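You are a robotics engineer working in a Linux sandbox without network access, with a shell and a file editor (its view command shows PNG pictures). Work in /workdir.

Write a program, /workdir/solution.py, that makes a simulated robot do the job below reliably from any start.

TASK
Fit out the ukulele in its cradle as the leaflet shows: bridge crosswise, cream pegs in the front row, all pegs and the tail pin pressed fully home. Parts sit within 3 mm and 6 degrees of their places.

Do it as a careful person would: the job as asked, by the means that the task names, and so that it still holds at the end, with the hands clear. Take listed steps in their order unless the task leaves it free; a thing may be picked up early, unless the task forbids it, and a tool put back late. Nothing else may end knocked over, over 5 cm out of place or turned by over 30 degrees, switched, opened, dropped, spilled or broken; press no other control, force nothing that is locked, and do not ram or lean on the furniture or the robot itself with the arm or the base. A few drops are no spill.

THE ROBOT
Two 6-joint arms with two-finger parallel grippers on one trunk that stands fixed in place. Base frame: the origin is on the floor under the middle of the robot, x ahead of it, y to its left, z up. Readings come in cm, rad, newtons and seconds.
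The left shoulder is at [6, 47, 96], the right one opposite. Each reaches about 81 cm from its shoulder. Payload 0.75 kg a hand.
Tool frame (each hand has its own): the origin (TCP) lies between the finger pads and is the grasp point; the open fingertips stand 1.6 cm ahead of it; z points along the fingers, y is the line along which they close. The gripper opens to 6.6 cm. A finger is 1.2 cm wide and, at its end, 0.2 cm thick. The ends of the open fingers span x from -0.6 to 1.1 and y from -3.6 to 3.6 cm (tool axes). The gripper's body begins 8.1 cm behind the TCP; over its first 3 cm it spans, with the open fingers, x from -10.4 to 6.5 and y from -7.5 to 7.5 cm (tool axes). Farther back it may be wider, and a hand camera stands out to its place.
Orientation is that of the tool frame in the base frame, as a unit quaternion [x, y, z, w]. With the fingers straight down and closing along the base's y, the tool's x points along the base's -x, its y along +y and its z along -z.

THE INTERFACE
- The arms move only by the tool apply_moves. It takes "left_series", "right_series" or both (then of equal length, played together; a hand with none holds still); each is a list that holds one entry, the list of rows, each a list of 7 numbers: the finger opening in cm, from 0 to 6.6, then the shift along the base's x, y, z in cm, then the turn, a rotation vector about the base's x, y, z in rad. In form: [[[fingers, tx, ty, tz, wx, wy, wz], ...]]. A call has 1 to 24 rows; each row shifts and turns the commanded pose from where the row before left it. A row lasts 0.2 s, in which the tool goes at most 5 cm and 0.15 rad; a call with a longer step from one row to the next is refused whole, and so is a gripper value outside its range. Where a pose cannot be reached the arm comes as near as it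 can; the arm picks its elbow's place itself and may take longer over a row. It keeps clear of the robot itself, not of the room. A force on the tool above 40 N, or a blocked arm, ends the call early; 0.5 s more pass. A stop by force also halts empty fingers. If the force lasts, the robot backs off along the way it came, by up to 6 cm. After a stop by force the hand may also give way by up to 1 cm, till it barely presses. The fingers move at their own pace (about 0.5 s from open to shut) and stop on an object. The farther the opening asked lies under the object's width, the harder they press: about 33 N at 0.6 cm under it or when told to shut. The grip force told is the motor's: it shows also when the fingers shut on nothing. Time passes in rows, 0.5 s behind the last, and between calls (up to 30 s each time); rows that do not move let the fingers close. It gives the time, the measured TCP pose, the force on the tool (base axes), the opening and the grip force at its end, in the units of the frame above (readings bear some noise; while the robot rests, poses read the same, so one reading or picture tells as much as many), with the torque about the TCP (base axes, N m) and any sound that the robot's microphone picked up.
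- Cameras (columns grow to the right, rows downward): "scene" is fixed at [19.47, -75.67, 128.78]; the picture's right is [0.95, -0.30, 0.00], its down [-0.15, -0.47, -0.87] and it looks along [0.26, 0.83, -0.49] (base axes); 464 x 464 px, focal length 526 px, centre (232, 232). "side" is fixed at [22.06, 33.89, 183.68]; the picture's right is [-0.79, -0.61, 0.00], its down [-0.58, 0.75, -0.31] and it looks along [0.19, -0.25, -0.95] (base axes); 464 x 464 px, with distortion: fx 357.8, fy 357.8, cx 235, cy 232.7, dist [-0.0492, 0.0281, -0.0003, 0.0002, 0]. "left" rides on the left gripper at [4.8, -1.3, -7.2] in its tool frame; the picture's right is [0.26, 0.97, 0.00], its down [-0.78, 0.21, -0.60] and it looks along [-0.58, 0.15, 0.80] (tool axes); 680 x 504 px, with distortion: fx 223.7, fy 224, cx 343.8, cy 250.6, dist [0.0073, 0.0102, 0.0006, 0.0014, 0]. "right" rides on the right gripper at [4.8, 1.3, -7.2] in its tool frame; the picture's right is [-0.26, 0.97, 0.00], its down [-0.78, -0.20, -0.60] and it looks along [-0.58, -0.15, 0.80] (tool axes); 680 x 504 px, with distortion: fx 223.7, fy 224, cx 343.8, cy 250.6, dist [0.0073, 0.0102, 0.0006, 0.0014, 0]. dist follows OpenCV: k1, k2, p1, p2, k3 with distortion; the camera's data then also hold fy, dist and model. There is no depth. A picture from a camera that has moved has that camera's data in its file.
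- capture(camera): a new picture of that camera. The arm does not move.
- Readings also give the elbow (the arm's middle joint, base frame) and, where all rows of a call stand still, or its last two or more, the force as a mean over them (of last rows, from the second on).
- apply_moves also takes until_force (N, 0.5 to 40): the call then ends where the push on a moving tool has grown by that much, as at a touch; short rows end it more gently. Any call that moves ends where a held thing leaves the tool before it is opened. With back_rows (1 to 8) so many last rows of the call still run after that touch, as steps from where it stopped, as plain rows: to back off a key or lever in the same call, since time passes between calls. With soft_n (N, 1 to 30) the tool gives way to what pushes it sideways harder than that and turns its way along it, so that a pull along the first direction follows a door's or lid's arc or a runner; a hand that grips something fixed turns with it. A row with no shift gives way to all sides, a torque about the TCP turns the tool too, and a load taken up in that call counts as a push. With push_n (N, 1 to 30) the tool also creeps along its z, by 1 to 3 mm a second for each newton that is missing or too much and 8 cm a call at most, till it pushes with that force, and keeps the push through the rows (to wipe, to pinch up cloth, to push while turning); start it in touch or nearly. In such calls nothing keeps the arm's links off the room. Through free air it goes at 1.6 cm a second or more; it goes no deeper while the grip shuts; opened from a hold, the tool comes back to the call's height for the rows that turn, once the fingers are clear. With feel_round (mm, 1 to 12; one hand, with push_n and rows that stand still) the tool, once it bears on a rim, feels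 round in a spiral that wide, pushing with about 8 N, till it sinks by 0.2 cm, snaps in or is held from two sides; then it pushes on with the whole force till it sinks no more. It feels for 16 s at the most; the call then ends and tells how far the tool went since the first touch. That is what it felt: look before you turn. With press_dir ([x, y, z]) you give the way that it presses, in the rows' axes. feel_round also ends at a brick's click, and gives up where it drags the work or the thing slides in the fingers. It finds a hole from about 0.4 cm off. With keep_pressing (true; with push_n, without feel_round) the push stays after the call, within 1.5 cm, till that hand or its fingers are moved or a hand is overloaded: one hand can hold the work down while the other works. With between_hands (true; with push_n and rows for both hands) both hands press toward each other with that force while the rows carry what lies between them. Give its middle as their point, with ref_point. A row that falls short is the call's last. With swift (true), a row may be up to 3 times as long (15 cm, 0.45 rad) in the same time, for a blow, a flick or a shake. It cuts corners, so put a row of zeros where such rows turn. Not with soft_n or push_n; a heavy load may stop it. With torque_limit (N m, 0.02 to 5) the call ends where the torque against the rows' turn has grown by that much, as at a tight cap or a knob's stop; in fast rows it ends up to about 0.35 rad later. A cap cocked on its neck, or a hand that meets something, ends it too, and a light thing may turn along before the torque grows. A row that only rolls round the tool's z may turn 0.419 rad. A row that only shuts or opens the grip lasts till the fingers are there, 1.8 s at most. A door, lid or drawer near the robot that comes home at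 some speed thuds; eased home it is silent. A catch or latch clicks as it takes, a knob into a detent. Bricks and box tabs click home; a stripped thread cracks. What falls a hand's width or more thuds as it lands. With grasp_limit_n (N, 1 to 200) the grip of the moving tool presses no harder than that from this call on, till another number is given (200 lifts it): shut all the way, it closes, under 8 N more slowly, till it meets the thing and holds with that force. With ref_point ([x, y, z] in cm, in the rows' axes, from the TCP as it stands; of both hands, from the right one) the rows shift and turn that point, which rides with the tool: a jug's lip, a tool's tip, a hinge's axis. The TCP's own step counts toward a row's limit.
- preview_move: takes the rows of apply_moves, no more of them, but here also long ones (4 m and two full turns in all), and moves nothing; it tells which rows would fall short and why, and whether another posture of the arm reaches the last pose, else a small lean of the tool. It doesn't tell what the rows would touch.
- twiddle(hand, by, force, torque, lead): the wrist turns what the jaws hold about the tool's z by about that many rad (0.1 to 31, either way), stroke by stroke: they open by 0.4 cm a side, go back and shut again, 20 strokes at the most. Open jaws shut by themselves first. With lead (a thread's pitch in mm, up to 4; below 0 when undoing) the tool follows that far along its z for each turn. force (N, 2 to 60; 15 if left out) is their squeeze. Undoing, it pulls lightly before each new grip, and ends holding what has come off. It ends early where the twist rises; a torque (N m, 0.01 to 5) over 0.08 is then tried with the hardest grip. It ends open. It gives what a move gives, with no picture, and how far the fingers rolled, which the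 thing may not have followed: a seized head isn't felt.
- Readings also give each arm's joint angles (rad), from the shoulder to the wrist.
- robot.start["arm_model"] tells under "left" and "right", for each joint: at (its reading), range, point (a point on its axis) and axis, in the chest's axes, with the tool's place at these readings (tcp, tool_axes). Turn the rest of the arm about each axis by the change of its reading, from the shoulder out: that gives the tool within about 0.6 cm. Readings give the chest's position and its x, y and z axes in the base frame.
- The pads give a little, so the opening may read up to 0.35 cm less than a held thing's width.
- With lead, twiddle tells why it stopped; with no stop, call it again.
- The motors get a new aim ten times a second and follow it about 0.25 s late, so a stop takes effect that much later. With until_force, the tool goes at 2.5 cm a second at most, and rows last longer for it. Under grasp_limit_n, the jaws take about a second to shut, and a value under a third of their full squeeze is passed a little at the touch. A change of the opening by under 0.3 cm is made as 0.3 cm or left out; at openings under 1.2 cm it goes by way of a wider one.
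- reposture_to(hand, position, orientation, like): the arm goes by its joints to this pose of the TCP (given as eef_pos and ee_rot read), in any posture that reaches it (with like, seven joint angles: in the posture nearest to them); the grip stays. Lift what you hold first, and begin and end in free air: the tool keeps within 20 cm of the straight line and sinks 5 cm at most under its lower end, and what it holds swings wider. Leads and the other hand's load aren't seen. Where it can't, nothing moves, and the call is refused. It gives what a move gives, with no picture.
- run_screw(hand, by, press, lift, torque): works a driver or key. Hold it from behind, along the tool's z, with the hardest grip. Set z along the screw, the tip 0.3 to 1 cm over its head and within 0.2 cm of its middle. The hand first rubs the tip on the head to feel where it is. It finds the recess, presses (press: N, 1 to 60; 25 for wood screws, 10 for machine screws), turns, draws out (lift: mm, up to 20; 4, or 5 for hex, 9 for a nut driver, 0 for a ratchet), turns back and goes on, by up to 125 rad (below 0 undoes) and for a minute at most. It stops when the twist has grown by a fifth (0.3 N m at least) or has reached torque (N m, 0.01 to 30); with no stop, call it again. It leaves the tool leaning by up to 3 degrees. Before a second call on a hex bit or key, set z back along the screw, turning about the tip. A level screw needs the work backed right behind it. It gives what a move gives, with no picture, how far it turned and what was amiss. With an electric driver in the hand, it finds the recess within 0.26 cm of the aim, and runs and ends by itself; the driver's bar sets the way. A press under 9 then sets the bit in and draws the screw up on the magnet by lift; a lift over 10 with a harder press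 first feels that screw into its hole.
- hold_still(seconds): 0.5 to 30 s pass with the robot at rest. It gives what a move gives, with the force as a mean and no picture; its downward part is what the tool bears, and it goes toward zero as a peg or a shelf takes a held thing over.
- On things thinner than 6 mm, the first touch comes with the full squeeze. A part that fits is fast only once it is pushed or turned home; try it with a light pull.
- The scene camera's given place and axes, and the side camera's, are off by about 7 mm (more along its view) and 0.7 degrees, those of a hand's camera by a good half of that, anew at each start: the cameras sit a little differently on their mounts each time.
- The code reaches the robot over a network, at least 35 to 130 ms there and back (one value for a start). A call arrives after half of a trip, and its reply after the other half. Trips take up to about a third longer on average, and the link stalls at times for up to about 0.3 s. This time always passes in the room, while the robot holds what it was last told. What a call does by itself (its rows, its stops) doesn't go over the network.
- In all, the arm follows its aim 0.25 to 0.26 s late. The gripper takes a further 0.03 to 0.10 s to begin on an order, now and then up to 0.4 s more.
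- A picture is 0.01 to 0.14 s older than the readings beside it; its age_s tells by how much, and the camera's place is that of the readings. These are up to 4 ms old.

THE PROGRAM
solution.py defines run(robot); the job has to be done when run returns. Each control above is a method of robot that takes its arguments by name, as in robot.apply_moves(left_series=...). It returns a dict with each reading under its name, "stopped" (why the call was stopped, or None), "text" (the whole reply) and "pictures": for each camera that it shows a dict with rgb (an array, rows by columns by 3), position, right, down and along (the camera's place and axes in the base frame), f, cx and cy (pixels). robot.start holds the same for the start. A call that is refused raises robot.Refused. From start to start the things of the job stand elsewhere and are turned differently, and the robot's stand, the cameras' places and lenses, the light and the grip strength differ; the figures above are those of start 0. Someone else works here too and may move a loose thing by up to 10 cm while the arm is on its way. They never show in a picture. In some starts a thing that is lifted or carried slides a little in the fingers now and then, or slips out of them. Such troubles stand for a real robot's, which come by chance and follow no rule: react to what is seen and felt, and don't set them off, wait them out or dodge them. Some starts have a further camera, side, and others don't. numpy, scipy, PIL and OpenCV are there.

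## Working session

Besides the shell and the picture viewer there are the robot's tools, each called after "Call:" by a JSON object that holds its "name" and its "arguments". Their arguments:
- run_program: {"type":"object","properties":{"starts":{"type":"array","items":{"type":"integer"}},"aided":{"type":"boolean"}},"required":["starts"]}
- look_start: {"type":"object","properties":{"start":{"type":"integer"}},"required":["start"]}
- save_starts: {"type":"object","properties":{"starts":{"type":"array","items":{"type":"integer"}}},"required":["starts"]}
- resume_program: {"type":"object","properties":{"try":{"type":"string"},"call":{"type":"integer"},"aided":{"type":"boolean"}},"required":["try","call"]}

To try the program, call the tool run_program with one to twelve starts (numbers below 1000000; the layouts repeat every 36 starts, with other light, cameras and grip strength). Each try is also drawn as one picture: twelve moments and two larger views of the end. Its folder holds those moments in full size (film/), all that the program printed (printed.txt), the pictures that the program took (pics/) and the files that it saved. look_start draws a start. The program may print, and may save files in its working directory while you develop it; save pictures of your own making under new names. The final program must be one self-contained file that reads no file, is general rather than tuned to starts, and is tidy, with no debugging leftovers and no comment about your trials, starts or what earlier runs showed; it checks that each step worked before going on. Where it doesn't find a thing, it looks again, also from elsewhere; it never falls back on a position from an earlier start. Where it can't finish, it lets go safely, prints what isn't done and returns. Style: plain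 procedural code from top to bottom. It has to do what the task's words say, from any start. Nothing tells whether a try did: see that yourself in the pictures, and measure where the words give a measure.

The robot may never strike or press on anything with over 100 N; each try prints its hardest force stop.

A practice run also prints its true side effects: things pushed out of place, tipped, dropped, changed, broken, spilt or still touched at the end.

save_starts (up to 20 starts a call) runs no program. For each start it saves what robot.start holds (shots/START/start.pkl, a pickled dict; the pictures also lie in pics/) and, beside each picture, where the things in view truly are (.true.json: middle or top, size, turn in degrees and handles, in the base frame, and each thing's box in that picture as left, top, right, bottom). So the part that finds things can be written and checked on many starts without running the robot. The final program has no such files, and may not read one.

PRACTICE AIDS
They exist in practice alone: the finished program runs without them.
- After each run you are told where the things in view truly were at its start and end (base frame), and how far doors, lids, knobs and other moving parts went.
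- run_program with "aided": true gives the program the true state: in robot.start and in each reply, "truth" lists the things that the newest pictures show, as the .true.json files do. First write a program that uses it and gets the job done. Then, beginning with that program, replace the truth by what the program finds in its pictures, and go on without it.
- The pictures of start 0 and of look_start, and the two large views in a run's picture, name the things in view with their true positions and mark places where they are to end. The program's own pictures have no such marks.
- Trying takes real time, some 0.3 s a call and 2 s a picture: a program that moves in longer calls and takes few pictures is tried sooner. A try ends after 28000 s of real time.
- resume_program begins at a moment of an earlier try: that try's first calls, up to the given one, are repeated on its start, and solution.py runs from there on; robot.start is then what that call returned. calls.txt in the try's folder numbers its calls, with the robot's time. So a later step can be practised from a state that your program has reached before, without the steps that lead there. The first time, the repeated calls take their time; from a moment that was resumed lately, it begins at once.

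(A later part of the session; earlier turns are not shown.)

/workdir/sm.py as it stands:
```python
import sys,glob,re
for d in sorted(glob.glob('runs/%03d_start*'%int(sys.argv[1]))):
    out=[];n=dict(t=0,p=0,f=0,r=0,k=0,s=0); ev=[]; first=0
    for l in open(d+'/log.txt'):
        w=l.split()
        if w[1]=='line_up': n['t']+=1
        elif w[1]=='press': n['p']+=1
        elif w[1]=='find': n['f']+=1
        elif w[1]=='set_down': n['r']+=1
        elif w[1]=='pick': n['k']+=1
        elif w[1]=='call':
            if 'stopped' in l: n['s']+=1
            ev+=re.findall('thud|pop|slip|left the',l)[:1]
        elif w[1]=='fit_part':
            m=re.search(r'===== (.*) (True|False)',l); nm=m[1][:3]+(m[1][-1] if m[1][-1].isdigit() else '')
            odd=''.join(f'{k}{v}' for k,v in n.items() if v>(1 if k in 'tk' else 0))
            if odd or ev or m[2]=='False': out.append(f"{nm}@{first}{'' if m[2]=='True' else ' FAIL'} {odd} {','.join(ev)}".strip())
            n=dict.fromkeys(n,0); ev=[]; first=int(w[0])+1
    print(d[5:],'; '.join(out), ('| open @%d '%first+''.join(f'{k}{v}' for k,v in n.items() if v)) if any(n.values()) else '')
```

Call:
{"name": "run_program", "arguments": {"starts": [272,273,274,275,276,277,278,279,281,283,284,285]}}

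```text
start 272: the program ran to its end; ended at 1303 s after 816 calls; force stops 0; side effects: none; picture: runs/040_start272/film.png
truly, at the start (base frame, cm): round soundboard middle [60.9, 35.9, 74.9], turned 22.0 degrees; cream bone saddle middle [39.0, 28.5, 75.4], turned -90.0 degrees; black string nut middle [46.2, 28.3, 74.9], turned 29.0 degrees; dark fretboard middle [40.0, -8.9, 75.2], turned -111.0 degrees; shell medallion middle [39.7, 10.2, 74.7], turned -74.0 degrees; shell medallion middle [43.2, 15.4, 74.7], turned 93.0 degrees; cream tuning peg middle [37.0, -30.5, 76.3], turned -90.0 degrees; cream tuning peg middle [37.0, -35.5, 76.3], turned -90.0 degrees; cream tuning peg middle [37.0, -40.5, 76.3], turned -90.0 degrees; cream tuning peg middle [37.0, -45.5, 76.3], turned -90.0 degrees; black tuning peg middle [42.5, -30.5, 76.3], turned -90.0 degrees; black tuning peg middle [42.5, -35.5, 76.3], turned -90.0 degrees; black tuning peg middle [42.5, -40.5, 76.3], turned -90.0 degrees; black tuning peg middle [42.5, -45.5, 76.3], turned -90.0 degrees; brass tail pin middle [39.7, -50.5, 76.0], turned -90.0 degrees; ukulele body middle [56.0, -10.7, 76.9], turned -90.0 degrees
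truly, at the end (base frame, cm): round soundboard middle [56.1, 7.5, 78.1], turned 90.0 degrees; cream bone saddle middle [56.1, 7.5, 79.2], turned 90.0 degrees; black string nut middle [56.0, -24.3, 78.1], turned -90.0 degrees; dark fretboard middle [56.0, -13.5, 78.2], turned -90.0 degrees; shell medallion middle [58.8, -0.9, 77.9], turned -58.0 degrees; shell medallion middle [53.4, -1.0, 77.9], turned 136.0 degrees; cream tuning peg middle [53.6, -28.0, 78.4], turned -1.0 degrees; cream tuning peg middle [53.6, -31.0, 78.4], turned 27.0 degrees; cream tuning peg middle [53.7, -34.0, 78.4], turned -123.0 degrees; cream tuning peg middle [53.6, -37.0, 78.4], turned 46.0 degrees; black tuning peg middle [58.3, -28.0, 78.4], turned -2.0 degrees; black tuning peg middle [58.3, -31.0, 78.4], turned 14.0 degrees; black tuning peg middle [58.2, -34.0, 78.4], turned 29.0 degrees; black tuning peg middle [58.2, -37.0, 78.4], turned -105.0 degrees; brass tail pin middle [56.0, 15.8, 78.0], turned -151.0 degrees
The ukulele is fitted out.
187 looks 816 calls 1303 s; wall 1640

start 273: the program ran to its end; ended at 1118 s after 680 calls; force stops 0; side effects: none; picture: runs/040_start273/film.png
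truly, at the start (base frame, cm): round soundboard middle [58.4, 32.6, 74.9], turned 178.0 degrees; cream bone saddle middle [39.0, 28.5, 75.4], turned -90.0 degrees; black string nut middle [41.8, 9.6, 74.9], turned 49.0 degrees; dark fretboard middle [41.6, -12.4, 75.0], turned -94.0 degrees; shell medallion middle [33.1, -5.6, 74.7], turned -31.0 degrees; shell medallion middle [36.6, 16.0, 74.7], turned 161.0 degrees; cream tuning peg middle [37.0, -30.5, 76.3], turned -90.0 degrees; cream tuning peg middle [37.0, -35.5, 76.3], turned -90.0 degrees; cream tuning peg middle [37.0, -40.5, 76.3], turned -90.0 degrees; cream tuning peg middle [37.0, -45.5, 76.3], turned -90.0 degrees; black tuning peg middle [42.5, -30.5, 76.3], turned -90.0 degrees; black tuning peg middle [42.5, -35.5, 76.3], turned -90.0 degrees; black tuning peg middle [42.5, -40.5, 76.3], turned -90.0 degrees; black tuning peg middle [42.5, -45.5, 76.3], turned -90.0 degrees; brass tail pin middle [39.7, -50.5, 76.0], turned -90.0 degrees; ukulele body middle [56.0, -10.7, 76.9], turned -90.0 degrees
truly, at the end (base frame, cm): round soundboard middle [56.2, 7.5, 78.1], turned -89.0 degrees; cream bone saddle middle [56.1, 7.5, 79.2], turned 91.0 degrees; black string nut middle [55.9, -24.3, 78.1], turned 90.0 degrees; dark fretboard middle [56.0, -13.6, 78.2], turned -90.0 degrees; shell medallion middle [58.8, -0.9, 77.9], turned -159.0 degrees; shell medallion middle [53.4, -1.0, 77.9], turned 89.0 degrees; cream tuning peg middle [53.6, -27.9, 78.4], turned -122.0 degrees; cream tuning peg middle [53.6, -30.9, 78.4], turned -106.0 degrees; cream tuning peg middle [53.6, -33.9, 78.4], turned -107.0 degrees; cream tuning peg middle [53.5, -36.9, 78.4], turned -121.0 degrees; black tuning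 peg middle [58.2, -28.0, 78.4], turned -107.0 degrees; black tuning peg middle [58.2, -31.0, 78.4], turned -107.0 degrees; black tuning peg middle [58.2, -34.0, 78.4], turned -90.0 degrees; black tuning peg middle [58.2, -37.0, 78.4], turned -106.0 degrees; brass tail pin middle [56.2, 15.8, 78.0], turned -134.0 degrees
The ukulele is fitted out.
175 looks 680 calls 1118 s; wall 1445

start 274: the program ran to its end; ended at 1197 s after 721 calls; force stops 0; side effects: none; picture: runs/040_start274/film.png
truly, at the start (base frame, cm): round soundboard middle [57.2, 38.2, 74.9], turned -133.0 degrees; cream bone saddle middle [39.0, 28.5, 75.4], turned -90.0 degrees; black string nut middle [64.0, 22.8, 74.9], turned -25.0 degrees; dark fretboard middle [38.7, -4.2, 75.1], turned -89.0 degrees; shell medallion middle [37.6, -22.1, 74.7], turned 54.0 degrees; shell medallion middle [39.6, 16.1, 74.7], turned -118.0 degrees; cream tuning peg middle [37.0, -30.5, 76.3], turned -90.0 degrees; cream tuning peg middle [37.0, -35.5, 76.3], turned -90.0 degrees; cream tuning peg middle [37.0, -40.5, 76.3], turned -90.0 degrees; cream tuning peg middle [37.0, -45.5, 76.3], turned -90.0 degrees; black tuning peg middle [42.5, -30.5, 76.3], turned -90.0 degrees; black tuning peg middle [42.5, -35.5, 76.3], turned -90.0 degrees; black tuning peg middle [42.5, -40.5, 76.3], turned -90.0 degrees; black tuning peg middle [42.5, -45.5, 76.3], turned -90.0 degrees; brass tail pin middle [39.7, -50.5, 76.0], turned -90.0 degrees; ukulele body middle [56.0, -10.7, 76.9], turned -90.0 degrees
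truly, at the end (base frame, cm): round soundboard middle [56.2, 7.5, 78.1], turned -90.0 degrees; cream bone saddle middle [56.2, 7.5, 79.2], turned 90.0 degrees; black string nut middle [55.9, -24.3, 78.1], turned -90.0 degrees; dark fretboard middle [56.0, -13.5, 78.2], turned -90.0 degrees; shell medallion middle [58.9, -0.9, 77.9], turned 149.0 degrees; shell medallion middle [53.4, -1.0, 77.9], turned -47.0 degrees; cream tuning peg middle [53.6, -27.9, 78.4], turned 17.0 degrees; cream tuning peg middle [53.6, -30.9, 78.4], turned -75.0 degrees; cream tuning peg middle [53.5, -33.9, 78.4], turned -122.0 degrees; cream tuning peg middle [53.4, -36.9, 78.4], turned 45.0 degrees; black tuning peg middle [58.2, -28.0, 78.4], turned 13.0 degrees; black tuning peg middle [58.2, -31.0, 78.4], turned 30.0 degrees; black tuning peg middle [58.1, -34.0, 78.4], turned -90.0 degrees; black tuning peg middle [58.1, -37.0, 78.4], turned 7.0 degrees; brass tail pin middle [56.2, 15.8, 78.0], turned -17.0 degrees
The ukulele is fitted out.
168 looks 721 calls 1197 s; wall 1503

start 275: the program ran to its end; ended at 1348 s after 800 calls; force stops 0; side effects: none; picture: runs/040_start275/film.png
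truly, at the start (base frame, cm): round soundboard middle [66.5, 45.1, 74.9], turned -33.0 degrees; cream bone saddle middle [44.0, 43.5, 75.4], turned -90.0 degrees; black string nut middle [47.4, 50.6, 74.9], turned -1.0 degrees; dark fretboard middle [43.2, 6.3, 75.2], turned -82.0 degrees; shell medallion middle [45.3, 30.2, 74.7], turned -36.0 degrees; shell medallion middle [44.6, -9.8, 74.7], turned -68.0 degrees; cream tuning peg middle [42.0, -15.5, 76.3], turned -90.0 degrees; cream tuning peg middle [42.0, -20.5, 76.3], turned -90.0 degrees; cream tuning peg middle [42.0, -25.5, 76.3], turned -90.0 degrees; cream tuning peg middle [42.0, -30.5, 76.3], turned -90.0 degrees; black tuning peg middle [47.5, -15.5, 76.3], turned -90.0 degrees; black tuning peg middle [47.5, -20.5, 76.3], turned -90.0 degrees; black tuning peg middle [47.5, -25.5, 76.3], turned -90.0 degrees; black tuning peg middle [47.5, -30.5, 76.3], turned -90.0 degrees; brass tail pin middle [44.7, -35.5, 76.0], turned -90.0 degrees; ukulele body middle [61.0, 4.3, 76.9], turned -90.0 degrees
truly, at the end (base frame, cm): round soundboard middle [61.2, 22.4, 78.1], turned -91.0 degrees; cream bone saddle middle [61.2, 22.4, 79.2], turned -91.0 degrees; black string nut middle [60.9, -9.4, 78.1], turned 89.0 degrees; dark fretboard middle [61.0, 1.3, 78.2], turned -90.0 degrees; shell medallion middle [63.8, 13.9, 77.9], turned -135.0 degrees; shell medallion middle [58.4, 13.9, 77.9], turned -73.0 degrees; cream tuning peg middle [58.6, -13.0, 78.4], turned -152.0 degrees; cream tuning peg middle [58.6, -16.1, 78.4], turned -133.0 degrees; cream tuning peg middle [58.5, -19.1, 78.4], turned -161.0 degrees; cream tuning peg middle [58.5, -22.0, 78.4], turned -15.0 degrees; black tuning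 peg middle [63.2, -13.1, 78.3], turned -45.0 degrees; black tuning peg middle [63.2, -16.1, 78.4], turned -45.0 degrees; black tuning peg middle [63.1, -19.1, 78.4], turned -136.0 degrees; black tuning peg middle [63.2, -22.1, 78.4], turned -121.0 degrees; brass tail pin middle [61.2, 30.7, 78.0], turned -33.0 degrees
The ukulele is fitted out.
188 looks 800 calls 1348 s; wall 1759

start 276: the program ran to its end; ended at 1063 s after 673 calls; force stops 0; side effects: none; picture: runs/040_start276/film.png
truly, at the start (base frame, cm): round soundboard middle [53.6, 36.5, 74.9], turned -39.0 degrees; cream bone saddle middle [39.0, 28.5, 75.4], turned -90.0 degrees; black string nut middle [43.8, -3.6, 74.9], turned 124.0 degrees; dark fretboard middle [38.5, -8.5, 75.2], turned -90.0 degrees; shell medallion middle [35.8, 8.8, 74.7], turned 45.0 degrees; shell medallion middle [32.3, -1.6, 74.7], turned -21.0 degrees; cream tuning peg middle [37.0, -30.5, 76.3], turned -90.0 degrees; cream tuning peg middle [37.0, -35.5, 76.3], turned -90.0 degrees; cream tuning peg middle [37.0, -40.5, 76.3], turned -90.0 degrees; cream tuning peg middle [37.0, -45.5, 76.3], turned -90.0 degrees; black tuning peg middle [42.5, -30.5, 76.3], turned -90.0 degrees; black tuning peg middle [42.5, -35.5, 76.3], turned -90.0 degrees; black tuning peg middle [42.5, -40.5, 76.3], turned -90.0 degrees; black tuning peg middle [42.5, -45.5, 76.3], turned -90.0 degrees; brass tail pin middle [39.7, -50.5, 76.0], turned -90.0 degrees; ukulele body middle [56.0, -10.7, 76.9], turned -90.0 degrees
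truly, at the end (base frame, cm): round soundboard middle [56.2, 7.5, 78.1], turned -91.0 degrees; cream bone saddle middle [56.3, 7.5, 79.2], turned 89.0 degrees; black string nut middle [55.9, -24.3, 78.1], turned 90.0 degrees; dark fretboard middle [56.0, -13.6, 78.2], turned -90.0 degrees; shell medallion middle [58.8, -1.0, 77.9], turned -11.0 degrees; shell medallion middle [53.5, -0.9, 77.9], turned -90.0 degrees; cream tuning peg middle [53.6, -28.0, 78.4], turned -1.0 degrees; cream tuning peg middle [53.6, -31.0, 78.4], turned 15.0 degrees; cream tuning peg middle [53.5, -34.0, 78.4], turned 29.0 degrees; cream tuning peg middle [53.5, -37.0, 78.4], turned 28.0 degrees; black tuning peg middle [58.2, -28.0, 78.4], turned 14.0 degrees; black tuning peg middle [58.2, -31.0, 78.4], turned 30.0 degrees; black tuning peg middle [58.1, -34.0, 78.4], turned 29.0 degrees; black tuning peg middle [58.0, -37.0, 78.4], turned -105.0 degrees; brass tail pin middle [56.2, 15.8, 78.0], turned 2.0 degrees
The ukulele is fitted out.
162 looks 673 calls 1063 s; wall 1393

start 277: the program ran to its end; ended at 1107 s after 648 calls; force stops 0; side effects: none; picture: runs/040_start277/film.png
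truly, at the start (base frame, cm): round soundboard middle [62.1, 37.6, 74.9], turned 39.0 degrees; cream bone saddle middle [39.0, 28.5, 75.4], turned -90.0 degrees; black string nut middle [42.8, 10.8, 74.9], turned -63.0 degrees; dark fretboard middle [34.9, -0.6, 75.1], turned -94.0 degrees; shell medallion middle [33.5, -16.3, 74.7], turned -145.0 degrees; shell medallion middle [49.5, 39.2, 74.7], turned 59.0 degrees; cream tuning peg middle [37.0, -30.5, 76.3], turned -90.0 degrees; cream tuning peg middle [37.0, -35.5, 76.3], turned -90.0 degrees; cream tuning peg middle [37.0, -40.5, 76.3], turned -90.0 degrees; cream tuning peg middle [37.0, -45.5, 76.3], turned -90.0 degrees; black tuning peg middle [42.5, -30.5, 76.3], turned -90.0 degrees; black tuning peg middle [42.5, -35.5, 76.3], turned -90.0 degrees; black tuning peg middle [42.5, -40.5, 76.3], turned -90.0 degrees; black tuning peg middle [42.5, -45.5, 76.3], turned -90.0 degrees; brass tail pin middle [39.7, -50.5, 76.0], turned -90.0 degrees; ukulele body middle [56.0, -10.7, 76.9], turned -90.0 degrees
truly, at the end (base frame, cm): round soundboard middle [56.2, 7.4, 78.1], turned 91.0 degrees; cream bone saddle middle [56.2, 7.3, 79.2], turned 91.0 degrees; black string nut middle [55.9, -24.4, 78.1], turned -90.0 degrees; dark fretboard middle [56.0, -13.7, 78.3], turned -90.0 degrees; shell medallion middle [58.8, -1.1, 77.9], turned 121.0 degrees; shell medallion middle [53.4, -1.1, 77.9], turned -46.0 degrees; cream tuning peg middle [53.6, -28.0, 78.4], turned 28.0 degrees; cream tuning peg middle [53.6, -31.0, 78.4], turned -107.0 degrees; cream tuning peg middle [53.5, -34.0, 78.4], turned -107.0 degrees; cream tuning peg middle [53.6, -37.0, 78.4], turned -104.0 degrees; black tuning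 peg middle [58.2, -28.1, 78.4], turned -107.0 degrees; black tuning peg middle [58.2, -31.1, 78.4], turned -93.0 degrees; black tuning peg middle [58.1, -34.1, 78.3], turned -107.0 degrees; black tuning peg middle [58.1, -37.1, 78.4], turned -106.0 degrees; brass tail pin middle [56.2, 15.7, 78.0], turned 70.0 degrees
The ukulele is fitted out.
166 looks 648 calls 1107 s; wall 1412

start 278: the program ran to its end; ended at 1127 s after 710 calls; force stops 1, the hardest at 40 N; side effects: none; picture: runs/040_start278/film.png
truly, at the start (base frame, cm): round soundboard middle [63.4, 32.5, 74.9], turned -65.0 degrees; cream bone saddle middle [39.0, 28.5, 75.4], turned -90.0 degrees; black string nut middle [38.4, 9.3, 74.9], turned -74.0 degrees; dark fretboard middle [34.9, -12.4, 75.0], turned -88.0 degrees; shell medallion middle [52.7, 43.1, 74.7], turned 131.0 degrees; shell medallion middle [37.4, 3.2, 74.7], turned -79.0 degrees; cream tuning peg middle [37.0, -30.5, 76.3], turned -90.0 degrees; cream tuning peg middle [37.0, -35.5, 76.3], turned -90.0 degrees; cream tuning peg middle [37.0, -40.5, 76.3], turned -90.0 degrees; cream tuning peg middle [37.0, -45.5, 76.3], turned -90.0 degrees; black tuning peg middle [42.5, -30.5, 76.3], turned -90.0 degrees; black tuning peg middle [42.5, -35.5, 76.3], turned -90.0 degrees; black tuning peg middle [42.5, -40.5, 76.3], turned -90.0 degrees; black tuning peg middle [42.5, -45.5, 76.3], turned -90.0 degrees; brass tail pin middle [39.7, -50.5, 76.0], turned -90.0 degrees; ukulele body middle [56.0, -10.7, 76.9], turned -90.0 degrees
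truly, at the end (base frame, cm): round soundboard middle [56.2, 7.4, 78.1], turned -90.0 degrees; cream bone saddle middle [56.2, 7.4, 79.2], turned 90.0 degrees; black string nut middle [56.0, -24.4, 78.1], turned -90.0 degrees; dark fretboard middle [56.0, -13.7, 78.2], turned -90.0 degrees; shell medallion middle [58.9, -1.1, 77.9], turned -180.0 degrees; shell medallion middle [53.5, -1.1, 77.9], turned -120.0 degrees; cream tuning peg middle [53.6, -28.1, 78.4], turned 164.0 degrees; cream tuning peg middle [53.6, -31.1, 78.4], turned -166.0 degrees; cream tuning peg middle [53.6, -34.1, 78.5], turned -138.0 degrees; cream tuning peg middle [53.6, -37.1, 78.4], turned 133.0 degrees; black tuning peg middle [58.2, -28.1, 78.4], turned 164.0 degrees; black tuning peg middle [58.2, -31.1, 78.4], turned -31.0 degrees; black tuning peg middle [58.2, -34.1, 78.5], turned 13.0 degrees; black tuning peg middle [58.1, -37.1, 78.4], turned -120.0 degrees; brass tail pin middle [56.2, 15.7, 78.0], turned -121.0 degrees
The ukulele is fitted out.
174 looks 710 calls 1127 s; wall 1492

start 279: the program ran to its end; ended at 1252 s after 808 calls; force stops 0; side effects: none; picture: runs/040_start279/film.png
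truly, at the start (base frame, cm): round soundboard middle [62.6, 39.2, 74.9], turned -132.0 degrees; cream bone saddle middle [44.0, 38.5, 75.4], turned -90.0 degrees; black string nut middle [37.2, 29.7, 74.9], turned -23.0 degrees; dark fretboard middle [43.2, 2.0, 75.2], turned -111.0 degrees; shell medallion middle [47.9, 22.8, 74.7], turned -126.0 degrees; shell medallion middle [50.9, 46.7, 74.7], turned 142.0 degrees; cream tuning peg middle [42.0, -20.5, 76.3], turned -90.0 degrees; cream tuning peg middle [42.0, -25.5, 76.3], turned -90.0 degrees; cream tuning peg middle [42.0, -30.5, 76.3], turned -90.0 degrees; cream tuning peg middle [42.0, -35.5, 76.3], turned -90.0 degrees; black tuning peg middle [47.5, -20.5, 76.3], turned -90.0 degrees; black tuning peg middle [47.5, -25.5, 76.3], turned -90.0 degrees; black tuning peg middle [47.5, -30.5, 76.3], turned -90.0 degrees; black tuning peg middle [47.5, -35.5, 76.3], turned -90.0 degrees; brass tail pin middle [44.8, -40.5, 76.0], turned -90.0 degrees; ukulele body middle [61.0, -0.7, 76.9], turned -90.0 degrees
truly, at the end (base frame, cm): round soundboard middle [61.1, 17.4, 78.1], turned -90.0 degrees; cream bone saddle middle [61.1, 17.5, 79.2], turned 90.0 degrees; black string nut middle [61.1, -14.3, 78.1], turned -90.0 degrees; dark fretboard middle [61.0, -3.5, 78.2], turned -90.0 degrees; shell medallion middle [63.8, 9.0, 77.9], turned -44.0 degrees; shell medallion middle [58.4, 9.0, 77.9], turned -180.0 degrees; cream tuning peg middle [58.7, -18.0, 78.4], turned 175.0 degrees; cream tuning peg middle [58.7, -21.0, 78.4], turned -14.0 degrees; cream tuning peg middle [58.6, -24.0, 78.4], turned -78.0 degrees; cream tuning peg middle [58.7, -27.1, 78.4], turned 10.0 degrees; black tuning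 peg middle [63.3, -18.0, 78.3], turned -45.0 degrees; black tuning peg middle [63.3, -21.0, 78.4], turned -28.0 degrees; black tuning peg middle [63.3, -24.0, 78.4], turned -16.0 degrees; black tuning peg middle [63.3, -27.0, 78.5], turned -30.0 degrees; brass tail pin middle [61.0, 25.8, 78.0], turned 104.0 degrees
The ukulele is fitted out.
186 looks 808 calls 1252 s; wall 1607

start 281: the program ran to its end; ended at 1142 s after 700 calls; force stops 0; side effects: none; picture: runs/040_start281/film.png
truly, at the start (base frame, cm): round soundboard middle [53.1, 33.7, 74.9], turned 129.0 degrees; cream bone saddle middle [39.0, 33.5, 75.4], turned -90.0 degrees; black string nut middle [44.4, 43.9, 74.9], turned 81.0 degrees; dark fretboard middle [39.5, -10.0, 75.2], turned -87.0 degrees; shell medallion middle [33.7, 4.9, 74.7], turned -111.0 degrees; shell medallion middle [36.1, 20.0, 74.7], turned 68.0 degrees; cream tuning peg middle [37.0, -25.5, 76.3], turned -90.0 degrees; cream tuning peg middle [37.0, -30.5, 76.3], turned -90.0 degrees; cream tuning peg middle [37.0, -35.5, 76.3], turned -90.0 degrees; cream tuning peg middle [37.0, -40.5, 76.3], turned -90.0 degrees; black tuning peg middle [42.5, -25.5, 76.3], turned -90.0 degrees; black tuning peg middle [42.5, -30.5, 76.3], turned -90.0 degrees; black tuning peg middle [42.5, -35.5, 76.3], turned -90.0 degrees; black tuning peg middle [42.5, -40.5, 76.3], turned -90.0 degrees; brass tail pin middle [39.7, -45.5, 76.0], turned -90.0 degrees; ukulele body middle [56.0, -5.7, 76.9], turned -90.0 degrees
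truly, at the end (base frame, cm): round soundboard middle [56.0, 12.5, 78.1], turned 89.0 degrees; cream bone saddle middle [56.1, 12.5, 79.2], turned -90.0 degrees; black string nut middle [56.0, -19.3, 78.1], turned -90.0 degrees; dark fretboard middle [56.0, -8.5, 78.2], turned -90.0 degrees; shell medallion middle [53.4, 4.0, 77.9], turned -150.0 degrees; shell medallion middle [58.7, 4.0, 77.9], turned 164.0 degrees; cream tuning peg middle [53.7, -22.9, 78.4], turned -15.0 degrees; cream tuning peg middle [53.6, -26.0, 78.4], turned -45.0 degrees; cream tuning peg middle [53.6, -29.0, 78.4], turned 13.0 degrees; cream tuning peg middle [53.6, -32.0, 78.5], turned -135.0 degrees; black tuning peg middle [58.2, -23.0, 78.5], turned -149.0 degrees; black tuning peg middle [58.2, -26.0, 78.4], turned 14.0 degrees; black tuning peg middle [58.2, -29.0, 78.4], turned 0.0 degrees; black tuning peg middle [58.2, -31.9, 78.4], turned -120.0 degrees; brass tail pin middle [56.0, 20.9, 78.0], turned -46.0 degrees
The ukulele is fitted out.
173 looks 700 calls 1142 s; wall 1470

start 283: the program ran to its end; ended at 1084 s after 667 calls; force stops 0; side effects: none; picture: runs/040_start283/film.png
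truly, at the start (base frame, cm): round soundboard middle [64.5, 21.9, 74.9], turned 38.0 degrees; cream bone saddle middle [34.0, 23.5, 75.4], turned -90.0 degrees; black string nut middle [40.6, 30.8, 74.9], turned 2.0 degrees; dark fretboard middle [34.8, -2.3, 75.1], turned -72.0 degrees; shell medallion middle [52.0, 23.8, 74.7], turned -148.0 degrees; shell medallion middle [44.8, 23.9, 74.7], turned 177.0 degrees; cream tuning peg middle [32.0, -35.5, 76.3], turned -90.0 degrees; cream tuning peg middle [32.0, -40.5, 76.3], turned -90.0 degrees; cream tuning peg middle [32.0, -45.5, 76.3], turned -90.0 degrees; cream tuning peg middle [32.0, -50.5, 76.3], turned -90.0 degrees; black tuning peg middle [37.5, -35.5, 76.3], turned -90.0 degrees; black tuning peg middle [37.5, -40.5, 76.3], turned -90.0 degrees; black tuning peg middle [37.5, -45.5, 76.3], turned -90.0 degrees; black tuning peg middle [37.5, -50.5, 76.3], turned -90.0 degrees; brass tail pin middle [34.7, -55.5, 76.0], turned -90.0 degrees; ukulele body middle [51.0, -15.7, 76.9], turned -90.0 degrees
truly, at the end (base frame, cm): round soundboard middle [50.9, 2.4, 78.1], turned 91.0 degrees; cream bone saddle middle [50.9, 2.4, 79.2], turned 91.0 degrees; black string nut middle [51.1, -29.4, 78.1], turned 90.0 degrees; dark fretboard middle [51.0, -18.7, 78.2], turned -89.0 degrees; shell medallion middle [48.3, -6.1, 77.9], turned -105.0 degrees; shell medallion middle [53.7, -6.1, 77.9], turned -101.0 degrees; cream tuning peg middle [48.8, -33.1, 78.4], turned -121.0 degrees; cream tuning peg middle [48.9, -36.1, 78.4], turned -135.0 degrees; cream tuning peg middle [48.9, -39.1, 78.4], turned -135.0 degrees; cream tuning peg middle [48.9, -42.1, 78.4], turned -123.0 degrees; black tuning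 peg middle [53.4, -33.0, 78.4], turned -105.0 degrees; black tuning peg middle [53.4, -36.0, 78.4], turned -135.0 degrees; black tuning peg middle [53.5, -39.1, 78.4], turned -122.0 degrees; black tuning peg middle [53.5, -42.0, 78.4], turned -107.0 degrees; brass tail pin middle [50.8, 10.7, 78.0], turned -113.0 degrees
The ukulele is fitted out.
163 looks 667 calls 1084 s; wall 1414

start 284: the program ran to its end; ended at 1639 s after 928 calls; force stops 1, the hardest at 40 N; side effects: none; picture: runs/040_start284/film.png
truly, at the start (base frame, cm): round soundboard middle [71.2, 44.0, 74.9], turned -123.0 degrees; cream bone saddle middle [44.0, 43.5, 75.4], turned -90.0 degrees; black string nut middle [47.0, 24.9, 74.9], turned -6.0 degrees; dark fretboard middle [44.8, 6.1, 75.2], turned -87.0 degrees; shell medallion middle [39.3, 24.3, 74.7], turned -101.0 degrees; shell medallion middle [37.8, 8.0, 74.7], turned 1.0 degrees; cream tuning peg middle [42.0, -15.5, 76.3], turned -90.0 degrees; cream tuning peg middle [42.0, -20.5, 76.3], turned -90.0 degrees; cream tuning peg middle [42.0, -25.5, 76.3], turned -90.0 degrees; cream tuning peg middle [42.0, -30.5, 76.3], turned -90.0 degrees; black tuning peg middle [47.5, -15.5, 76.3], turned -90.0 degrees; black tuning peg middle [47.5, -20.5, 76.3], turned -90.0 degrees; black tuning peg middle [47.5, -25.5, 76.3], turned -90.0 degrees; black tuning peg middle [47.5, -30.5, 76.3], turned -90.0 degrees; brass tail pin middle [44.7, -35.5, 76.0], turned -90.0 degrees; ukulele body middle [61.0, 4.3, 76.9], turned -90.0 degrees
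truly, at the end (base frame, cm): round soundboard middle [78.9, 38.7, 74.9], turned -123.0 degrees; cream bone saddle middle [44.0, 43.5, 75.4], turned -90.0 degrees; black string nut middle [61.0, -9.3, 78.1], turned 90.0 degrees; dark fretboard middle [61.1, 1.4, 78.2], turned -90.0 degrees; shell medallion middle [58.5, 14.0, 77.9], turned -30.0 degrees; shell medallion middle [63.9, 14.0, 77.9], turned -77.0 degrees; cream tuning peg middle [58.7, -13.0, 78.4], turned -134.0 degrees; cream tuning peg middle [58.7, -16.0, 78.4], turned -153.0 degrees; cream tuning peg middle [58.6, -19.0, 78.4], turned -136.0 degrees; cream tuning peg middle [58.6, -22.0, 78.4], turned -138.0 degrees; black tuning peg middle [63.3, -13.0, 78.4], turned -135.0 degrees; black tuning peg middle [63.2, -16.0, 78.4], turned -31.0 degrees; black tuning peg middle [63.2, -19.0, 78.4], turned -14.0 degrees; black tuning peg middle [63.2, -22.1, 78.4], turned -17.0 degrees; brass tail pin middle [61.2, 30.8, 78.0], turned 76.0 degrees
Not done: soundboard, saddle
213 looks 928 calls 1639 s; wall 1818

start 285: the program ran to its end; ended at 1101 s after 705 calls; force stops 0; side effects: none; picture: runs/040_start285/film.png
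truly, at the start (base frame, cm): round soundboard middle [65.4, 46.4, 74.9], turned 117.0 degrees; cream bone saddle middle [44.0, 43.5, 75.4], turned -90.0 degrees; black string nut middle [41.9, 33.5, 74.9], turned 25.0 degrees; dark fretboard middle [42.5, -0.3, 75.2], turned -78.0 degrees; shell medallion middle [45.2, 26.8, 74.7], turned -136.0 degrees; shell medallion middle [52.4, 37.4, 74.7], turned 124.0 degrees; cream tuning peg middle [42.0, -15.5, 76.3], turned -90.0 degrees; cream tuning peg middle [42.0, -20.5, 76.3], turned -90.0 degrees; cream tuning peg middle [42.0, -25.5, 76.3], turned -90.0 degrees; cream tuning peg middle [42.0, -30.5, 76.3], turned -90.0 degrees; black tuning peg middle [47.5, -15.5, 76.3], turned -90.0 degrees; black tuning peg middle [47.5, -20.5, 76.3], turned -90.0 degrees; black tuning peg middle [47.5, -25.5, 76.3], turned -90.0 degrees; black tuning peg middle [47.5, -30.5, 76.3], turned -90.0 degrees; brass tail pin middle [44.7, -35.5, 76.0], turned -90.0 degrees; ukulele body middle [61.0, 4.3, 76.9], turned -90.0 degrees
truly, at the end (base frame, cm): round soundboard middle [61.0, 22.3, 78.1], turned 89.0 degrees; cream bone saddle middle [61.1, 22.4, 79.3], turned -91.0 degrees; black string nut middle [61.0, -9.4, 78.1], turned 90.0 degrees; dark fretboard middle [61.0, 1.3, 78.2], turned -90.0 degrees; shell medallion middle [58.3, 13.9, 77.9], turned -74.0 degrees; shell medallion middle [63.7, 13.9, 77.9], turned -178.0 degrees; cream tuning peg middle [58.6, -13.1, 78.4], turned -167.0 degrees; cream tuning peg middle [58.6, -16.1, 78.3], turned -134.0 degrees; cream tuning peg middle [58.6, -19.1, 78.4], turned -135.0 degrees; cream tuning peg middle [58.6, -22.1, 78.4], turned -121.0 degrees; black tuning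 peg middle [63.2, -13.1, 78.4], turned -44.0 degrees; black tuning peg middle [63.2, -16.1, 78.4], turned -28.0 degrees; black tuning peg middle [63.2, -19.1, 78.4], turned -120.0 degrees; black tuning peg middle [63.2, -22.1, 78.4], turned -121.0 degrees; brass tail pin middle [61.0, 30.7, 78.0], turned -14.0 degrees
The ukulele is fitted out.
163 looks 705 calls 1101 s; wall 1446
```

```bash
cd /workdir && python3 sm.py 40; head -60 runs/040_start284/log.txt | cut -c1-200
```

```text
040_start272 nut@22 r1k2; sad@38 t3; tai@51 p1r1k2; med2@81 t2r1k2; bla1@99 p1; bla2@112 p1; bla3@125 p1; cre1@147 p1 
040_start273 tai@40 p1r1k2; med1@62 t3; bla2@92 p1; bla4@114 p1; cre1@127 p1; cre2@140 p1; cre3@153 p1 
040_start274 nut@22 f1r1k3; tai@50 p1r1k2; cre1@124 p1; cre2@137 p1 
040_start275 fre@14 p1; nut@25 t2f1r1k4; tai@59 p1r1k2; med1@81 t2; bla1@100 p1; cre1@140 p1; cre2@153 t3p1 
040_start276 tai@40 p1r1k2; bla2@87 p1; cre1@118 p1; cre2@131 p1 
040_start277 tai@41 r1k3; bla3@92 p1; cre1@114 p1; cre2@127 p1; cre3@140 p1; cre4@153 p1 
040_start278 fre@16 t2; tai@44 p1r1k2; med2@75 f1s1; bla1@85 p1; bla3@107 t2; cre2@135 p1; cre3@148 p1; cre4@161 p1 
040_start279 nut@22 t4r1k2; tai@53 p1r1k2; med1@75 t2; bla1@93 p1; bla3@114 p1; cre2@144 p1; cre3@157 p1; cre4@170 p1f1k2s1 left the 
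040_start281 nut@24 t3r1k2; tai@53 p1r1k2; bla4@117 p1; cre1@130 p1; cre3@152 p1 
040_start283 nut@22 r1k3; tai@50 p2; cre1@123 p1 
040_start284 sou@0 FAIL f10k10; fre@47 t2p2k2; nut@70 t2r1k2; sad@88 FAIL; tai@88 p1r1k2; med2@118 t3s1; bla2@138 p1; cre1@169 p1; cre2@182 p1 
040_start285 fre@14 t2; nut@24 t2r1k2; tai@52 r1k2; cre2@128 p1; cre3@141 p1 
5 survey 15
6 see_standing True [71.87, 44.07, 74.04] uku 0.60/133 sou 0.87/322 sou 0.87/322
7 see_standing True [77.17, 40.24, 74.04] sou 0.53/81 sou 0.53/81 sou 0.95/147
7 pick soundboard False left cost 1.02 w 1.8 tilt 33.14 False
9 see_standing True [77.6, 39.91, 74.03] uku 0.00/0 sou 0.95/301 sou 0.95/301
10 see_standing False [77.6, 39.91, 74.03] uku 0.00/0 sou 0.00/0 sou 0.00/0
10 see_held +8.26 +25.36 h -1.35 +0.49 r +7.2 -8.1 -31.5 F [32, 2, -5] w 0.0 [13.84, -0.0, 7.4] 
10 pick soundboard False left cost 17.65 w 1.8 tilt 48.11 False
11 find soundboard True [77.56, 39.95, 74.04] 0.01
13 see_standing True [78.53, 39.13, 74.03] uku 0.00/0 sou 0.82/282 sou 0.82/282
14 see_standing True [78.53, 39.14, 74.03] uku 0.00/0 sou 0.86/201 sou 0.86/201
14 see_held +8.95 +23.38 h -1.48 -0.62 r +3.5 -3.7 -32.5 F [14, 1, -9] w 0.0 [7.86, 0.0, 4.67] 
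14 pick soundboard False left cost 32.23 w 1.8 tilt 55.0 True
15 find soundboard True [78.63, 39.0, 74.03] 0.03
17 see_standing True [78.87, 38.88, 74.03] uku 0.00/0 sou 0.78/283 sou 0.78/283
18 see_standing True [78.87, 38.88, 74.03] uku 0.00/0 sou 0.79/266 sou 0.79/266
18 see_held +9.38 +22.92 h -1.63 -0.65 r +3.7 -4.4 -33.4 F [19, 1, -8] w 0.0 [8.31, 0.0, 4.76] 
18 pick soundboard False left cost 38.37 w 1.8 tilt 55.0 True
19 find soundboard True [78.9, 38.85, 74.03] 0.02
21 see_standing True [78.96, 38.83, 74.03] sou 0.00/0 sou 0.00/0 sou 0.70/266
22 see_standing True [78.96, 38.83, 74.03] uku 0.00/0 sou 0.73/261 sou 0.73/261
22 see_held +9.59 +23.06 h -1.37 -0.37 r +3.5 -4.7 -32.4 F [20, 1, -8] w 0.0 [8.44, 0.0, 4.82] 
22 pick soundboard False left cost 42.0 w 1.8 tilt 55.0 True
23 find soundboard True [79.0, 38.76, 74.03] 0.03
25 see_standing True [79.01, 38.79, 74.03] uku 0.00/0 sou 0.74/276 sou 0.74/276
26 see_standing True [79.01, 38.8, 74.03] uku 0.00/0 sou 0.75/254 sou 0.75/254
26 see_held +9.54 +23.10 h -1.76 -0.91 r +3.4 -3.8 -32.9 F [-3, -1, -7] w 0.0 [8.09, 0.0, 4.84] 
26 pick soundboard False left cost 43.72 w 1.8 tilt 55.0 True
27 find soundboard True [79.01, 38.71, 74.03] 0.02
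29 see_standing True [79.0, 38.8, 74.03] uku 0.00/0 sou 0.75/282 sou 0.75/282
30 see_standing True [79.0, 38.81, 74.03] uku 0.00/0 sou 0.80/260 sou 0.80/260
30 see_held +9.63 +23.16 h -1.61 -0.64 r +3.8 -4.3 -32.9 F [-3, 0, -8] w 0.0 [8.89, 0.0, 4.88] 
30 pick soundboard False left cost 44.54 w 1.8 tilt 55.0 True
31 find soundboard True [79.05, 38.76, 74.03] 0.02
33 see_standing True [79.03, 38.8, 74.03] uku 0.00/0 sou 0.76/280 sou 0.76/280
34 see_standing True [79.03, 38.8, 74.03] uku 0.00/0 sou 0.72/230 sou 0.72/230
34 see_held +9.56 +23.17 h -1.69 -0.75 r +3.8 -4.0 -33.1 F [14, 2, -7] w 0.0 [8.65, -0.0, 4.93] 
34 pick soundboard False left cost 47.13 w 1.8 tilt 55.0 True
35 find soundboard True [79.02, 38.74, 74.03] 0.03
37 see_standing True [79.01, 38.8, 74.03] uku 0.00/0 sou 0.75/281 sou 0.75/281
38 see_standing True [79.01, 38.8, 74.03] uku 0.00/0 sou 0.76/248 sou 0.76/248
38 see_held +9.09 +22.56 h -2.59 -1.87 r +2.6 -3.3 -32.7 F [0, 0, -8] w 0.0 [8.51, 0.0, 4.75] 
38 pick soundboard False left cost 48.23 w 1.8 tilt 55.0 True
39 find soundboard True [79.11, 38.77, 74.03] 0.02
41 find soundboard True [79.05, 38.82, 74.03] 0.01
43 see_standing True [79.01, 38.85, 74.03] uku 0.00/0 sou 0.76/276 sou 0.76/276
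44 see_standing True [79.01, 38.85, 74.03] uku 0.00/0 sou 0.76/265 sou 0.76/265
44 see_held +9.56 +22.88 h -1.46 -0.53 r +3.4 -4.3 -33.1 F [17, 1, -8] w 0.0 [8.34, 0.0, 4.71] 
44 pick soundboard False left cost 48.93 w 1.8 tilt 55.0 True
45 find soundboard True [79.06, 38.75, 74.03] 0.02
46 fit_part ===== soundboard False 182 calls; now 199 t 543.6 cpu 58.64 wall 470.7
47 see_standing True [45.08, 6.52, 74.85] uku 0.87/170 fre 0.75/228 fre 0.75/228
48 see_standing True [45.08, 6.52, 74.85] fre 0.50/61 fre 0.50/61 fre 0.63/160
49 see_held -9.07 +14.50 h -1.63 -1.41 r -0.3 +1.1 +2.9 F [14, 12, -10] w 4.1 [-5.46, -0.05, 7.18] uku 0.55/78 fre 0.64/77 fre 0.61/74
49 pick fretboard True right cost 7.5 w 4.2 tilt 39.17 False
50 see_held -4.23 +3.39 h +1.44 +1.60 r -6.2 -7.7 +0.5 F [-21, -11, 3] w 4.1 [-5.46, -0.07, 7.17] uku 0.96/357 fre 0.59/71 fre 0.58/71
51 see_held -0.31 +0.19 h +1.67 +1.70 r -7.0 -7.4 +0.7 F [-28, -14, 2] w 4.1 [-5.45, -0.08, 7.17] uku 0.86/282 fre 0.56/68 fre 0.65/81
52 see_held +0.17 -0.06 h +0.70 +0.70 r -6.7 -7.1 -0.4 F [-28, -15, 3] w 4.1 [-5.45, -0.09, 7.18] uku 0.89/314 fre 0.54/65 fre 0.53/63
52 line_up 3 +0.17 -0.06 h +0.70 +0.70 r -6.7 -7.1 -0.4
52 sink 0.35 +0.02 -0.02 h +0.40 +0.43 r -6.5 -6.7 -0.1 [-26, -15, 4]
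```

```bash
cd /workdir && cat src/60_plan.py src/15_kinematics.py
```

```text
# ---------------------------------------------------------------- choosing hand, grip and way

AWKWARD, HOPELESS = 12.0, 50.0
FINGER_ROOM = 0.5


def gripper_points(opening):
    """Points on the gripper in the tool's frame, and the room that each needs below it."""
    fingers = [(x, side * (opening / 2 + share * (0.18 + 0.44 * back)), 1.6 - back) for back in (0, 0.5, 1.2, 2.2, 3.5, 5, 7)
               for x in np.linspace(-0.165 - 0.36 * back, 0.84 + 0.2 * back, 3 + int(back)) for share in (0, 1) for side in (-1, 1)]
    body = [(x, y, z) for x in np.linspace(-10.4, 6.5, 9) for y in np.linspace(-7.5, 7.5, 8) for z in (-8.1, -15)]
    points = np.array(fingers + body)
    return points, 0.12 * (1.6 - points[:, 2])


def widened(heights, by):
    size = 2 * int(round(by / MAP_STEP)) + 1
    return cv2.dilate(heights, cv2.getStructuringElement(cv2.MORPH_ELLIPSE, (size, size)))


def headroom(heights, tools, points, room):
    """The least gap under the points of each of a stack of tools."""
    placed = np.einsum("nij,kj->nki", tools[:, :3, :3], points) + tools[:, None, :3, 3]
    return (placed[..., 2] - under(heights, placed) - room).min(1)


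def strain(arm, tools):
    """How awkward each of a stack of tool poses is for the arm."""
    wrist = tools[..., 0, 3] - arm["links"]["hand"] * tools[..., 0, 2]
    total = np.maximum((23 - wrist) / 1.5, 0) ** 2 + HOPELESS * (wrist < 19)
    for q in (joints_for(arm["links"], tools), joints_for(arm["links"], as_read(arm, tools))):
        inside = np.minimum(q - arm["links"]["limits"][:, 0], arm["links"]["limits"][:, 1] - q).min(-1)
        elbow, twist, pitch, roll = q[..., 2], np.abs(q[..., 3]), q[..., 4], np.abs(q[..., 5])
        excess = [(0.95 - elbow) / 0.3, (0.6 - elbow) / 0.08, (0.7 - pitch) / 0.3, (0.3 - pitch) / 0.04,
                  (twist - 0.7) / 0.7, (twist - 1.4) / 0.1, (roll - 1.2) / 1.5, (0.2 - inside) / 0.05]
        total = total + sum(np.maximum(e, 0) ** 2 for e in excess) / 2 + HOPELESS * ((elbow < 0.3) | (pitch < 0.2))
    return total


def grips_of(part, tumbled):
    """Poses of the tool in the part's frame, the width that each pinches, and its drawback.
    The fingers had better reach past the axis of a round part, which they would else squeeze away."""
    grips = []
    for point, closing, width, drawback in part["pinches"]:
        for y in (closing, -closing):
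            for tilt in range(-180, 180, 5) if tumbled else range(-60, 61, 5):
                axes = turn(-y * tilt * DEG) @ np.c_[np.cross(y, -UP), y, -UP]
                past = 0.35 * is_round(part) * axes[:, 2] * [1, 1, 0]
                grips.append((pose(point + past - axes @ FINGERTIP, axes), width, drawback))
                if is_round(part):
                    grips.append((pose(point - axes @ FINGERTIP, axes), width, drawback + 0.1 + 25 * past @ past))
    return [np.array(column) for column in zip(*grips)]


def twins(part, T):
    return np.array([T @ spin("z", degrees) for degrees in range(0, 360, part["alike"])])


def grip_costs(arm, grips, poses, heights, spare):
    """The cost of each grip on a part at each pose, with the fingers that much wider open than the part."""
    tools = poses[:, None] @ grips[0]
    tilt, skewed = np.arcsin(np.clip(-tools[..., 2, 0], -1, 1)) / DEG, np.abs(tools[..., 2, 1])
    excess = [(tilt - 12) / 42, (12 - tilt) / 25, (tilt - 35) / 17, (-20 - tilt) / 3, (skewed - 0.12) / 0.2]
    costs = strain(arm, tools) + sum(np.maximum(e, 0) ** 2 for e in excess) + HOPELESS * ((tools[..., 2, 2] > -0.45) | (skewed > 0.4))
    for width in np.unique(grips[1]):
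        rows = (costs < HOPELESS) & (grips[1] == width)
        for by, gap in ((0.2, 0.0), (0.6, 0.2)) if rows.any() else ():
            room = headroom(widened(heights, by), tools[rows], *gripper_points(min(width + spare, WIDE_OPEN)))
            costs[rows] += np.minimum((np.maximum(gap - room, 0) / 0.1) ** 2, 2 * HOPELESS if gap == 0 else 1.5)
    return costs


def radial(arm, T):
    """The level direction from the arm's shoulder to a pose."""
    return unit((T[:3, 3] - arm["links"]["shoulder"]) * [1, 1, 0])


def far_side(arm, part, seat):
    """From a seat's middle toward its edge or corner that is farthest from the shoulder, in the seat's axes."""
    way = radial(arm, seat) @ seat[:3, :3]
    return (way if is_round(part) else np.sign(way)) * [1, 1, 0]


def canted(arm, part, seat, cant, points):
    """The part at its seat with its far side dipped by the cant, raised till the lowest of the points is level with the seat."""
    T = pose(axes=turn(np.cross(UP, far_side(arm, part, seat) * [*cant, 0]) * DEG))
    return seat @ shifted(T, -carry(T, points)[:, 2].min() * UP)


def seatings(arm, part):
    """The ways in which an arm may bring a part into its seat."""
    return [dict(pose=canted(arm, part, seat, cant, corners_of(part["form"])), cant=cant, drawback=1.5 * k)
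            for seat in twins(part, place_of(part["host"]) @ part["seat"] @ pose((0.05 if part["slotted"] else 0.25) * UP))
            for k, cant in enumerate(part["cants"])]


def goal_costs(arm, grips, goals, heights):
    costs = grip_costs(arm, grips, np.array([goal["pose"] for goal in goals]), heights, FINGER_ROOM)
    return costs + [[goal["drawback"]] for goal in goals]


def plan_transfer(world, part, goals=None, start=None):
    """The best hand and grip to take the part from where it is, or from the start, to its seat or to one of the goals.
    Grips that were tried before cost more."""
    heights, starts, plans = height_map(world, part), twins(part, place_of(part) if start is None else start), []
    grips = grips_of(part, lean(starts[0]) > 45)
    for arm in world["arms"]:
        ends = goals or seatings(arm, part)
        picks, places = grip_costs(arm, grips, starts, heights, 2 * FINGER_ROOM), goal_costs(arm, grips, ends, heights)
        for tool in part["tried"]:
            picks += np.exp(-((starts[:, None] @ grips[0] - tool)[..., :3, :3] ** 2).sum((-1, -2)) / 0.15)
        total = picks.min(0) + places.min(0) + grips[2]
        k = total.argmin()
        plans.append(dict(arm=arm, grip=grips[0][k], width=grips[1][k], cost=total[k], start=starts[picks[:, k].argmin()],
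                          goal=ends[places[:, k].argmin()]["pose"]))
    return min(plans, key=lambda plan: plan["cost"])


def best_goal(world, part, goals):
    """The goal that suits the grip in which the part is held."""
    grips = inv(part["local"])[None], np.array([part["pinched"]])
    return goals[goal_costs(part["hand"], grips, goals, height_map(world, part)).argmin()]


def reach_for(arms, point):
    """The arm that best puts its fingertips on a point, and the most upright pose in which it does so with ease."""
    tilts, options = np.arange(0, 55, 5), []
    for arm in arms:
        tools = np.array([pointing(arm, *point, tilt, 1) @ pose(-FINGERTIP) for tilt in tilts])
        costs = strain(arm, tools) + (tilts / 25) ** 2
        options.append((costs.min(), arm, tools[costs.argmin()]))
    return min(options, key=lambda option: option[0])[1:]


def travel(world, arm, goal, load=None):
    """Takes the hand to the goal, as high over the things as it and its load need."""
    regain(world, arm)
    points, room = gripper_points(arm["width"])
    if load is not None:
        corners = carry(load["local"], corners_of(load["form"]))
        points, room = np.r_[points, corners], np.r_[room, np.zeros(len(corners))]
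    heights, here, best = widened(height_map(world, load), 1.5), arm["local"], None
    for level in max(here[2, 3], goal[2, 3]) + np.array([0, 2, 4, 7, 11, 16]):
        way = [shifted(T, (level - T[2, 3]) * UP) for T in (here, goal)]
        path = path_through(dict(arm, q=joints_for(arm["links"], as_read(arm, way[0])), local=way[0]), way[1:], 1.5)
        tools = np.array([twisted(tool_at(arm["links"], q), misreading(arm)) for q in path])
        gap = min(headroom(heights, tools, points, room).min(), 1.5)
        if best is None or gap > best[0] + 0.1:
            best = gap, [T for T, end in zip(way, (here, goal)) if level - end[2, 3] > 0.5]
        if gap >= 1.5:
            break
    return move(world, arm, *best[1], goal)


# ---------------------------------------------------------------- arm kinematics

TURNING = [0, 1, 3, 4, 5, 6]
WRIST_AXES = np.array([[0.0, 0.0, 1.0], [0.0, 1.0, 0.0], [-1.0, 0.0, 0.0]])


def about(axis, angles):
    return turn(np.multiply.outer(angles, np.eye(3)[axis]))


def links_of(start, hand):
    """Lengths and joint limits of an arm, from the robot's own model."""
    model = start["arm_model"][hand]
    points, at = np.array(model["point"]), np.array(model["at"])
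    upper, ahead = points[3] - points[1], np.cross(model["axis"][1], UP)
    return dict(shoulder=points[1] + start["chest position"], upper=np.linalg.norm(upper),
                rest=np.arctan2(upper[2], upper @ ahead) + at[1], fore=np.linalg.norm(points[5] - points[3]),
                hand=np.linalg.norm(model["tcp"] - points[5]), sense=model["axis"][0][2], limits=np.array(model["range"])[TURNING])


def skeleton(links, q):
    """The tool's pose, and a point and the direction of each joint's axis."""
    s = links["sense"]
    waist = about(2, s * q[0])
    fore = waist @ about(1, q[1] + q[2] - np.pi / 2) @ about(0, s * q[3])
    hand = fore @ about(1, q[4]) @ about(0, s * q[5])
    elbow = links["shoulder"] + links["upper"] * (waist @ about(1, q[1] - links["rest"]))[:, 0]
    wrist = elbow + links["fore"] * fore[:, 0]
    points = np.array([links["shoulder"], links["shoulder"], elbow, wrist, wrist, wrist])
    axes = np.array([s * UP, waist[:, 1], waist[:, 1], s * fore[:, 0], fore[:, 1], s * hand[:, 0]])
    return pose(wrist + links["hand"] * hand[:, 0], hand @ WRIST_AXES), points, axes


def tool_at(links, q):
    return skeleton(links, q)[0]


def within_reach(links, q, bend):
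    """The joints inside their limits, the hand drawn in till the elbow has that bend at least."""
    q = q + max(0, bend - q[2]) * np.array([0, -0.5, 1, 0, -0.5, 0])
    return np.clip(q, links["limits"][:, 0] + 0.04, links["limits"][:, 1] - 0.04)


def joints_for(links, T):
    """Joint angles, elbow up, for one tool pose or a stack of them. Out of reach the elbow comes out straight."""
    s, a, b = links["sense"], links["upper"], links["fore"]
    wrist = T[..., :3, 3] - links["hand"] * T[..., :3, 2] - links["shoulder"]
    far = np.linalg.norm(wrist, axis=-1)
    bearing, rise = np.arctan2(wrist[..., 1], wrist[..., 0]), np.arcsin(wrist[..., 2] / far)
    upper = rise + np.arccos(np.clip((a * a + far * far - b * b) / (2 * a * far), -1, 1))
    fore = rise - np.arccos(np.clip((b * b + far * far - a * a) / (2 * b * far), -1, 1))
    M = np.swapaxes(about(2, bearing) @ about(1, -fore), -1, -2) @ T[..., :3, :3] @ WRIST_AXES.T
    shoulder = links["rest"] - upper
    return np.stack([s * bearing, shoulder, np.pi / 2 - fore - shoulder, s * np.arctan2(M[..., 1, 0], -M[..., 2, 0]),
                     np.arccos(np.clip(M[..., 0, 0], -1, 1)), s * np.arctan2(M[..., 0, 1], M[..., 0, 2])], -1)
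```

```bash
cd /workdir && rm -f v/a.png; cat t60.py; python3 t60.py 040_start284/7 040_start284/9 040_start284/10 040_start284/13 040_start284/14 040_start284/18; cat runs/040_start284/calls.txt | sed -n 15,50p | cut -c1-220
```

```text
from lv import *
ims=[]; L=[a.split('/') for a in sys.argv[1:]]
for run,k in L:
    d,v=load(run,int(k)); ims.append(draw(v,placed(d)+[(v['fingers'],d['after'][d['hand']])],sc=1,gamma=0.8)[::-1,::-1])
mont(ims,3,'/workdir/v/a.png',0.85,[r[9:]+'/'+k for r,k in L])
15 46.3 s capture
16 51.6 s apply_moves
17 51.6 s capture
18 55.0 s apply_moves
19 55.9 s reposture_to
20 61.3 s apply_moves
21 64.4 s apply_moves
22 64.5 s capture
23 67.7 s apply_moves
24 67.8 s capture
25 74.8 s apply_moves
26 77.4 s apply_moves
27 77.5 s capture
28 83.8 s apply_moves
29 86.2 s apply_moves
30 86.2 s capture
31 89.3 s apply_moves
32 89.4 s capture
33 94.4 s apply_moves
34 99.9 s apply_moves
35 101.1 s apply_moves
36 106.3 s apply_moves
37 111.7 s apply_moves
38 112.5 s apply_moves
39 113.8 s apply_moves
40 116.0 s apply_moves
41 118.2 s apply_moves
42 119.7 s apply_moves
43 124.2 s apply_moves
44 124.2 s capture
45 131.1 s apply_moves
46 132.6 s apply_moves
47 132.7 s capture
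48 138.7 s apply_moves
49 140.8 s apply_moves
50 140.9 s capture
```

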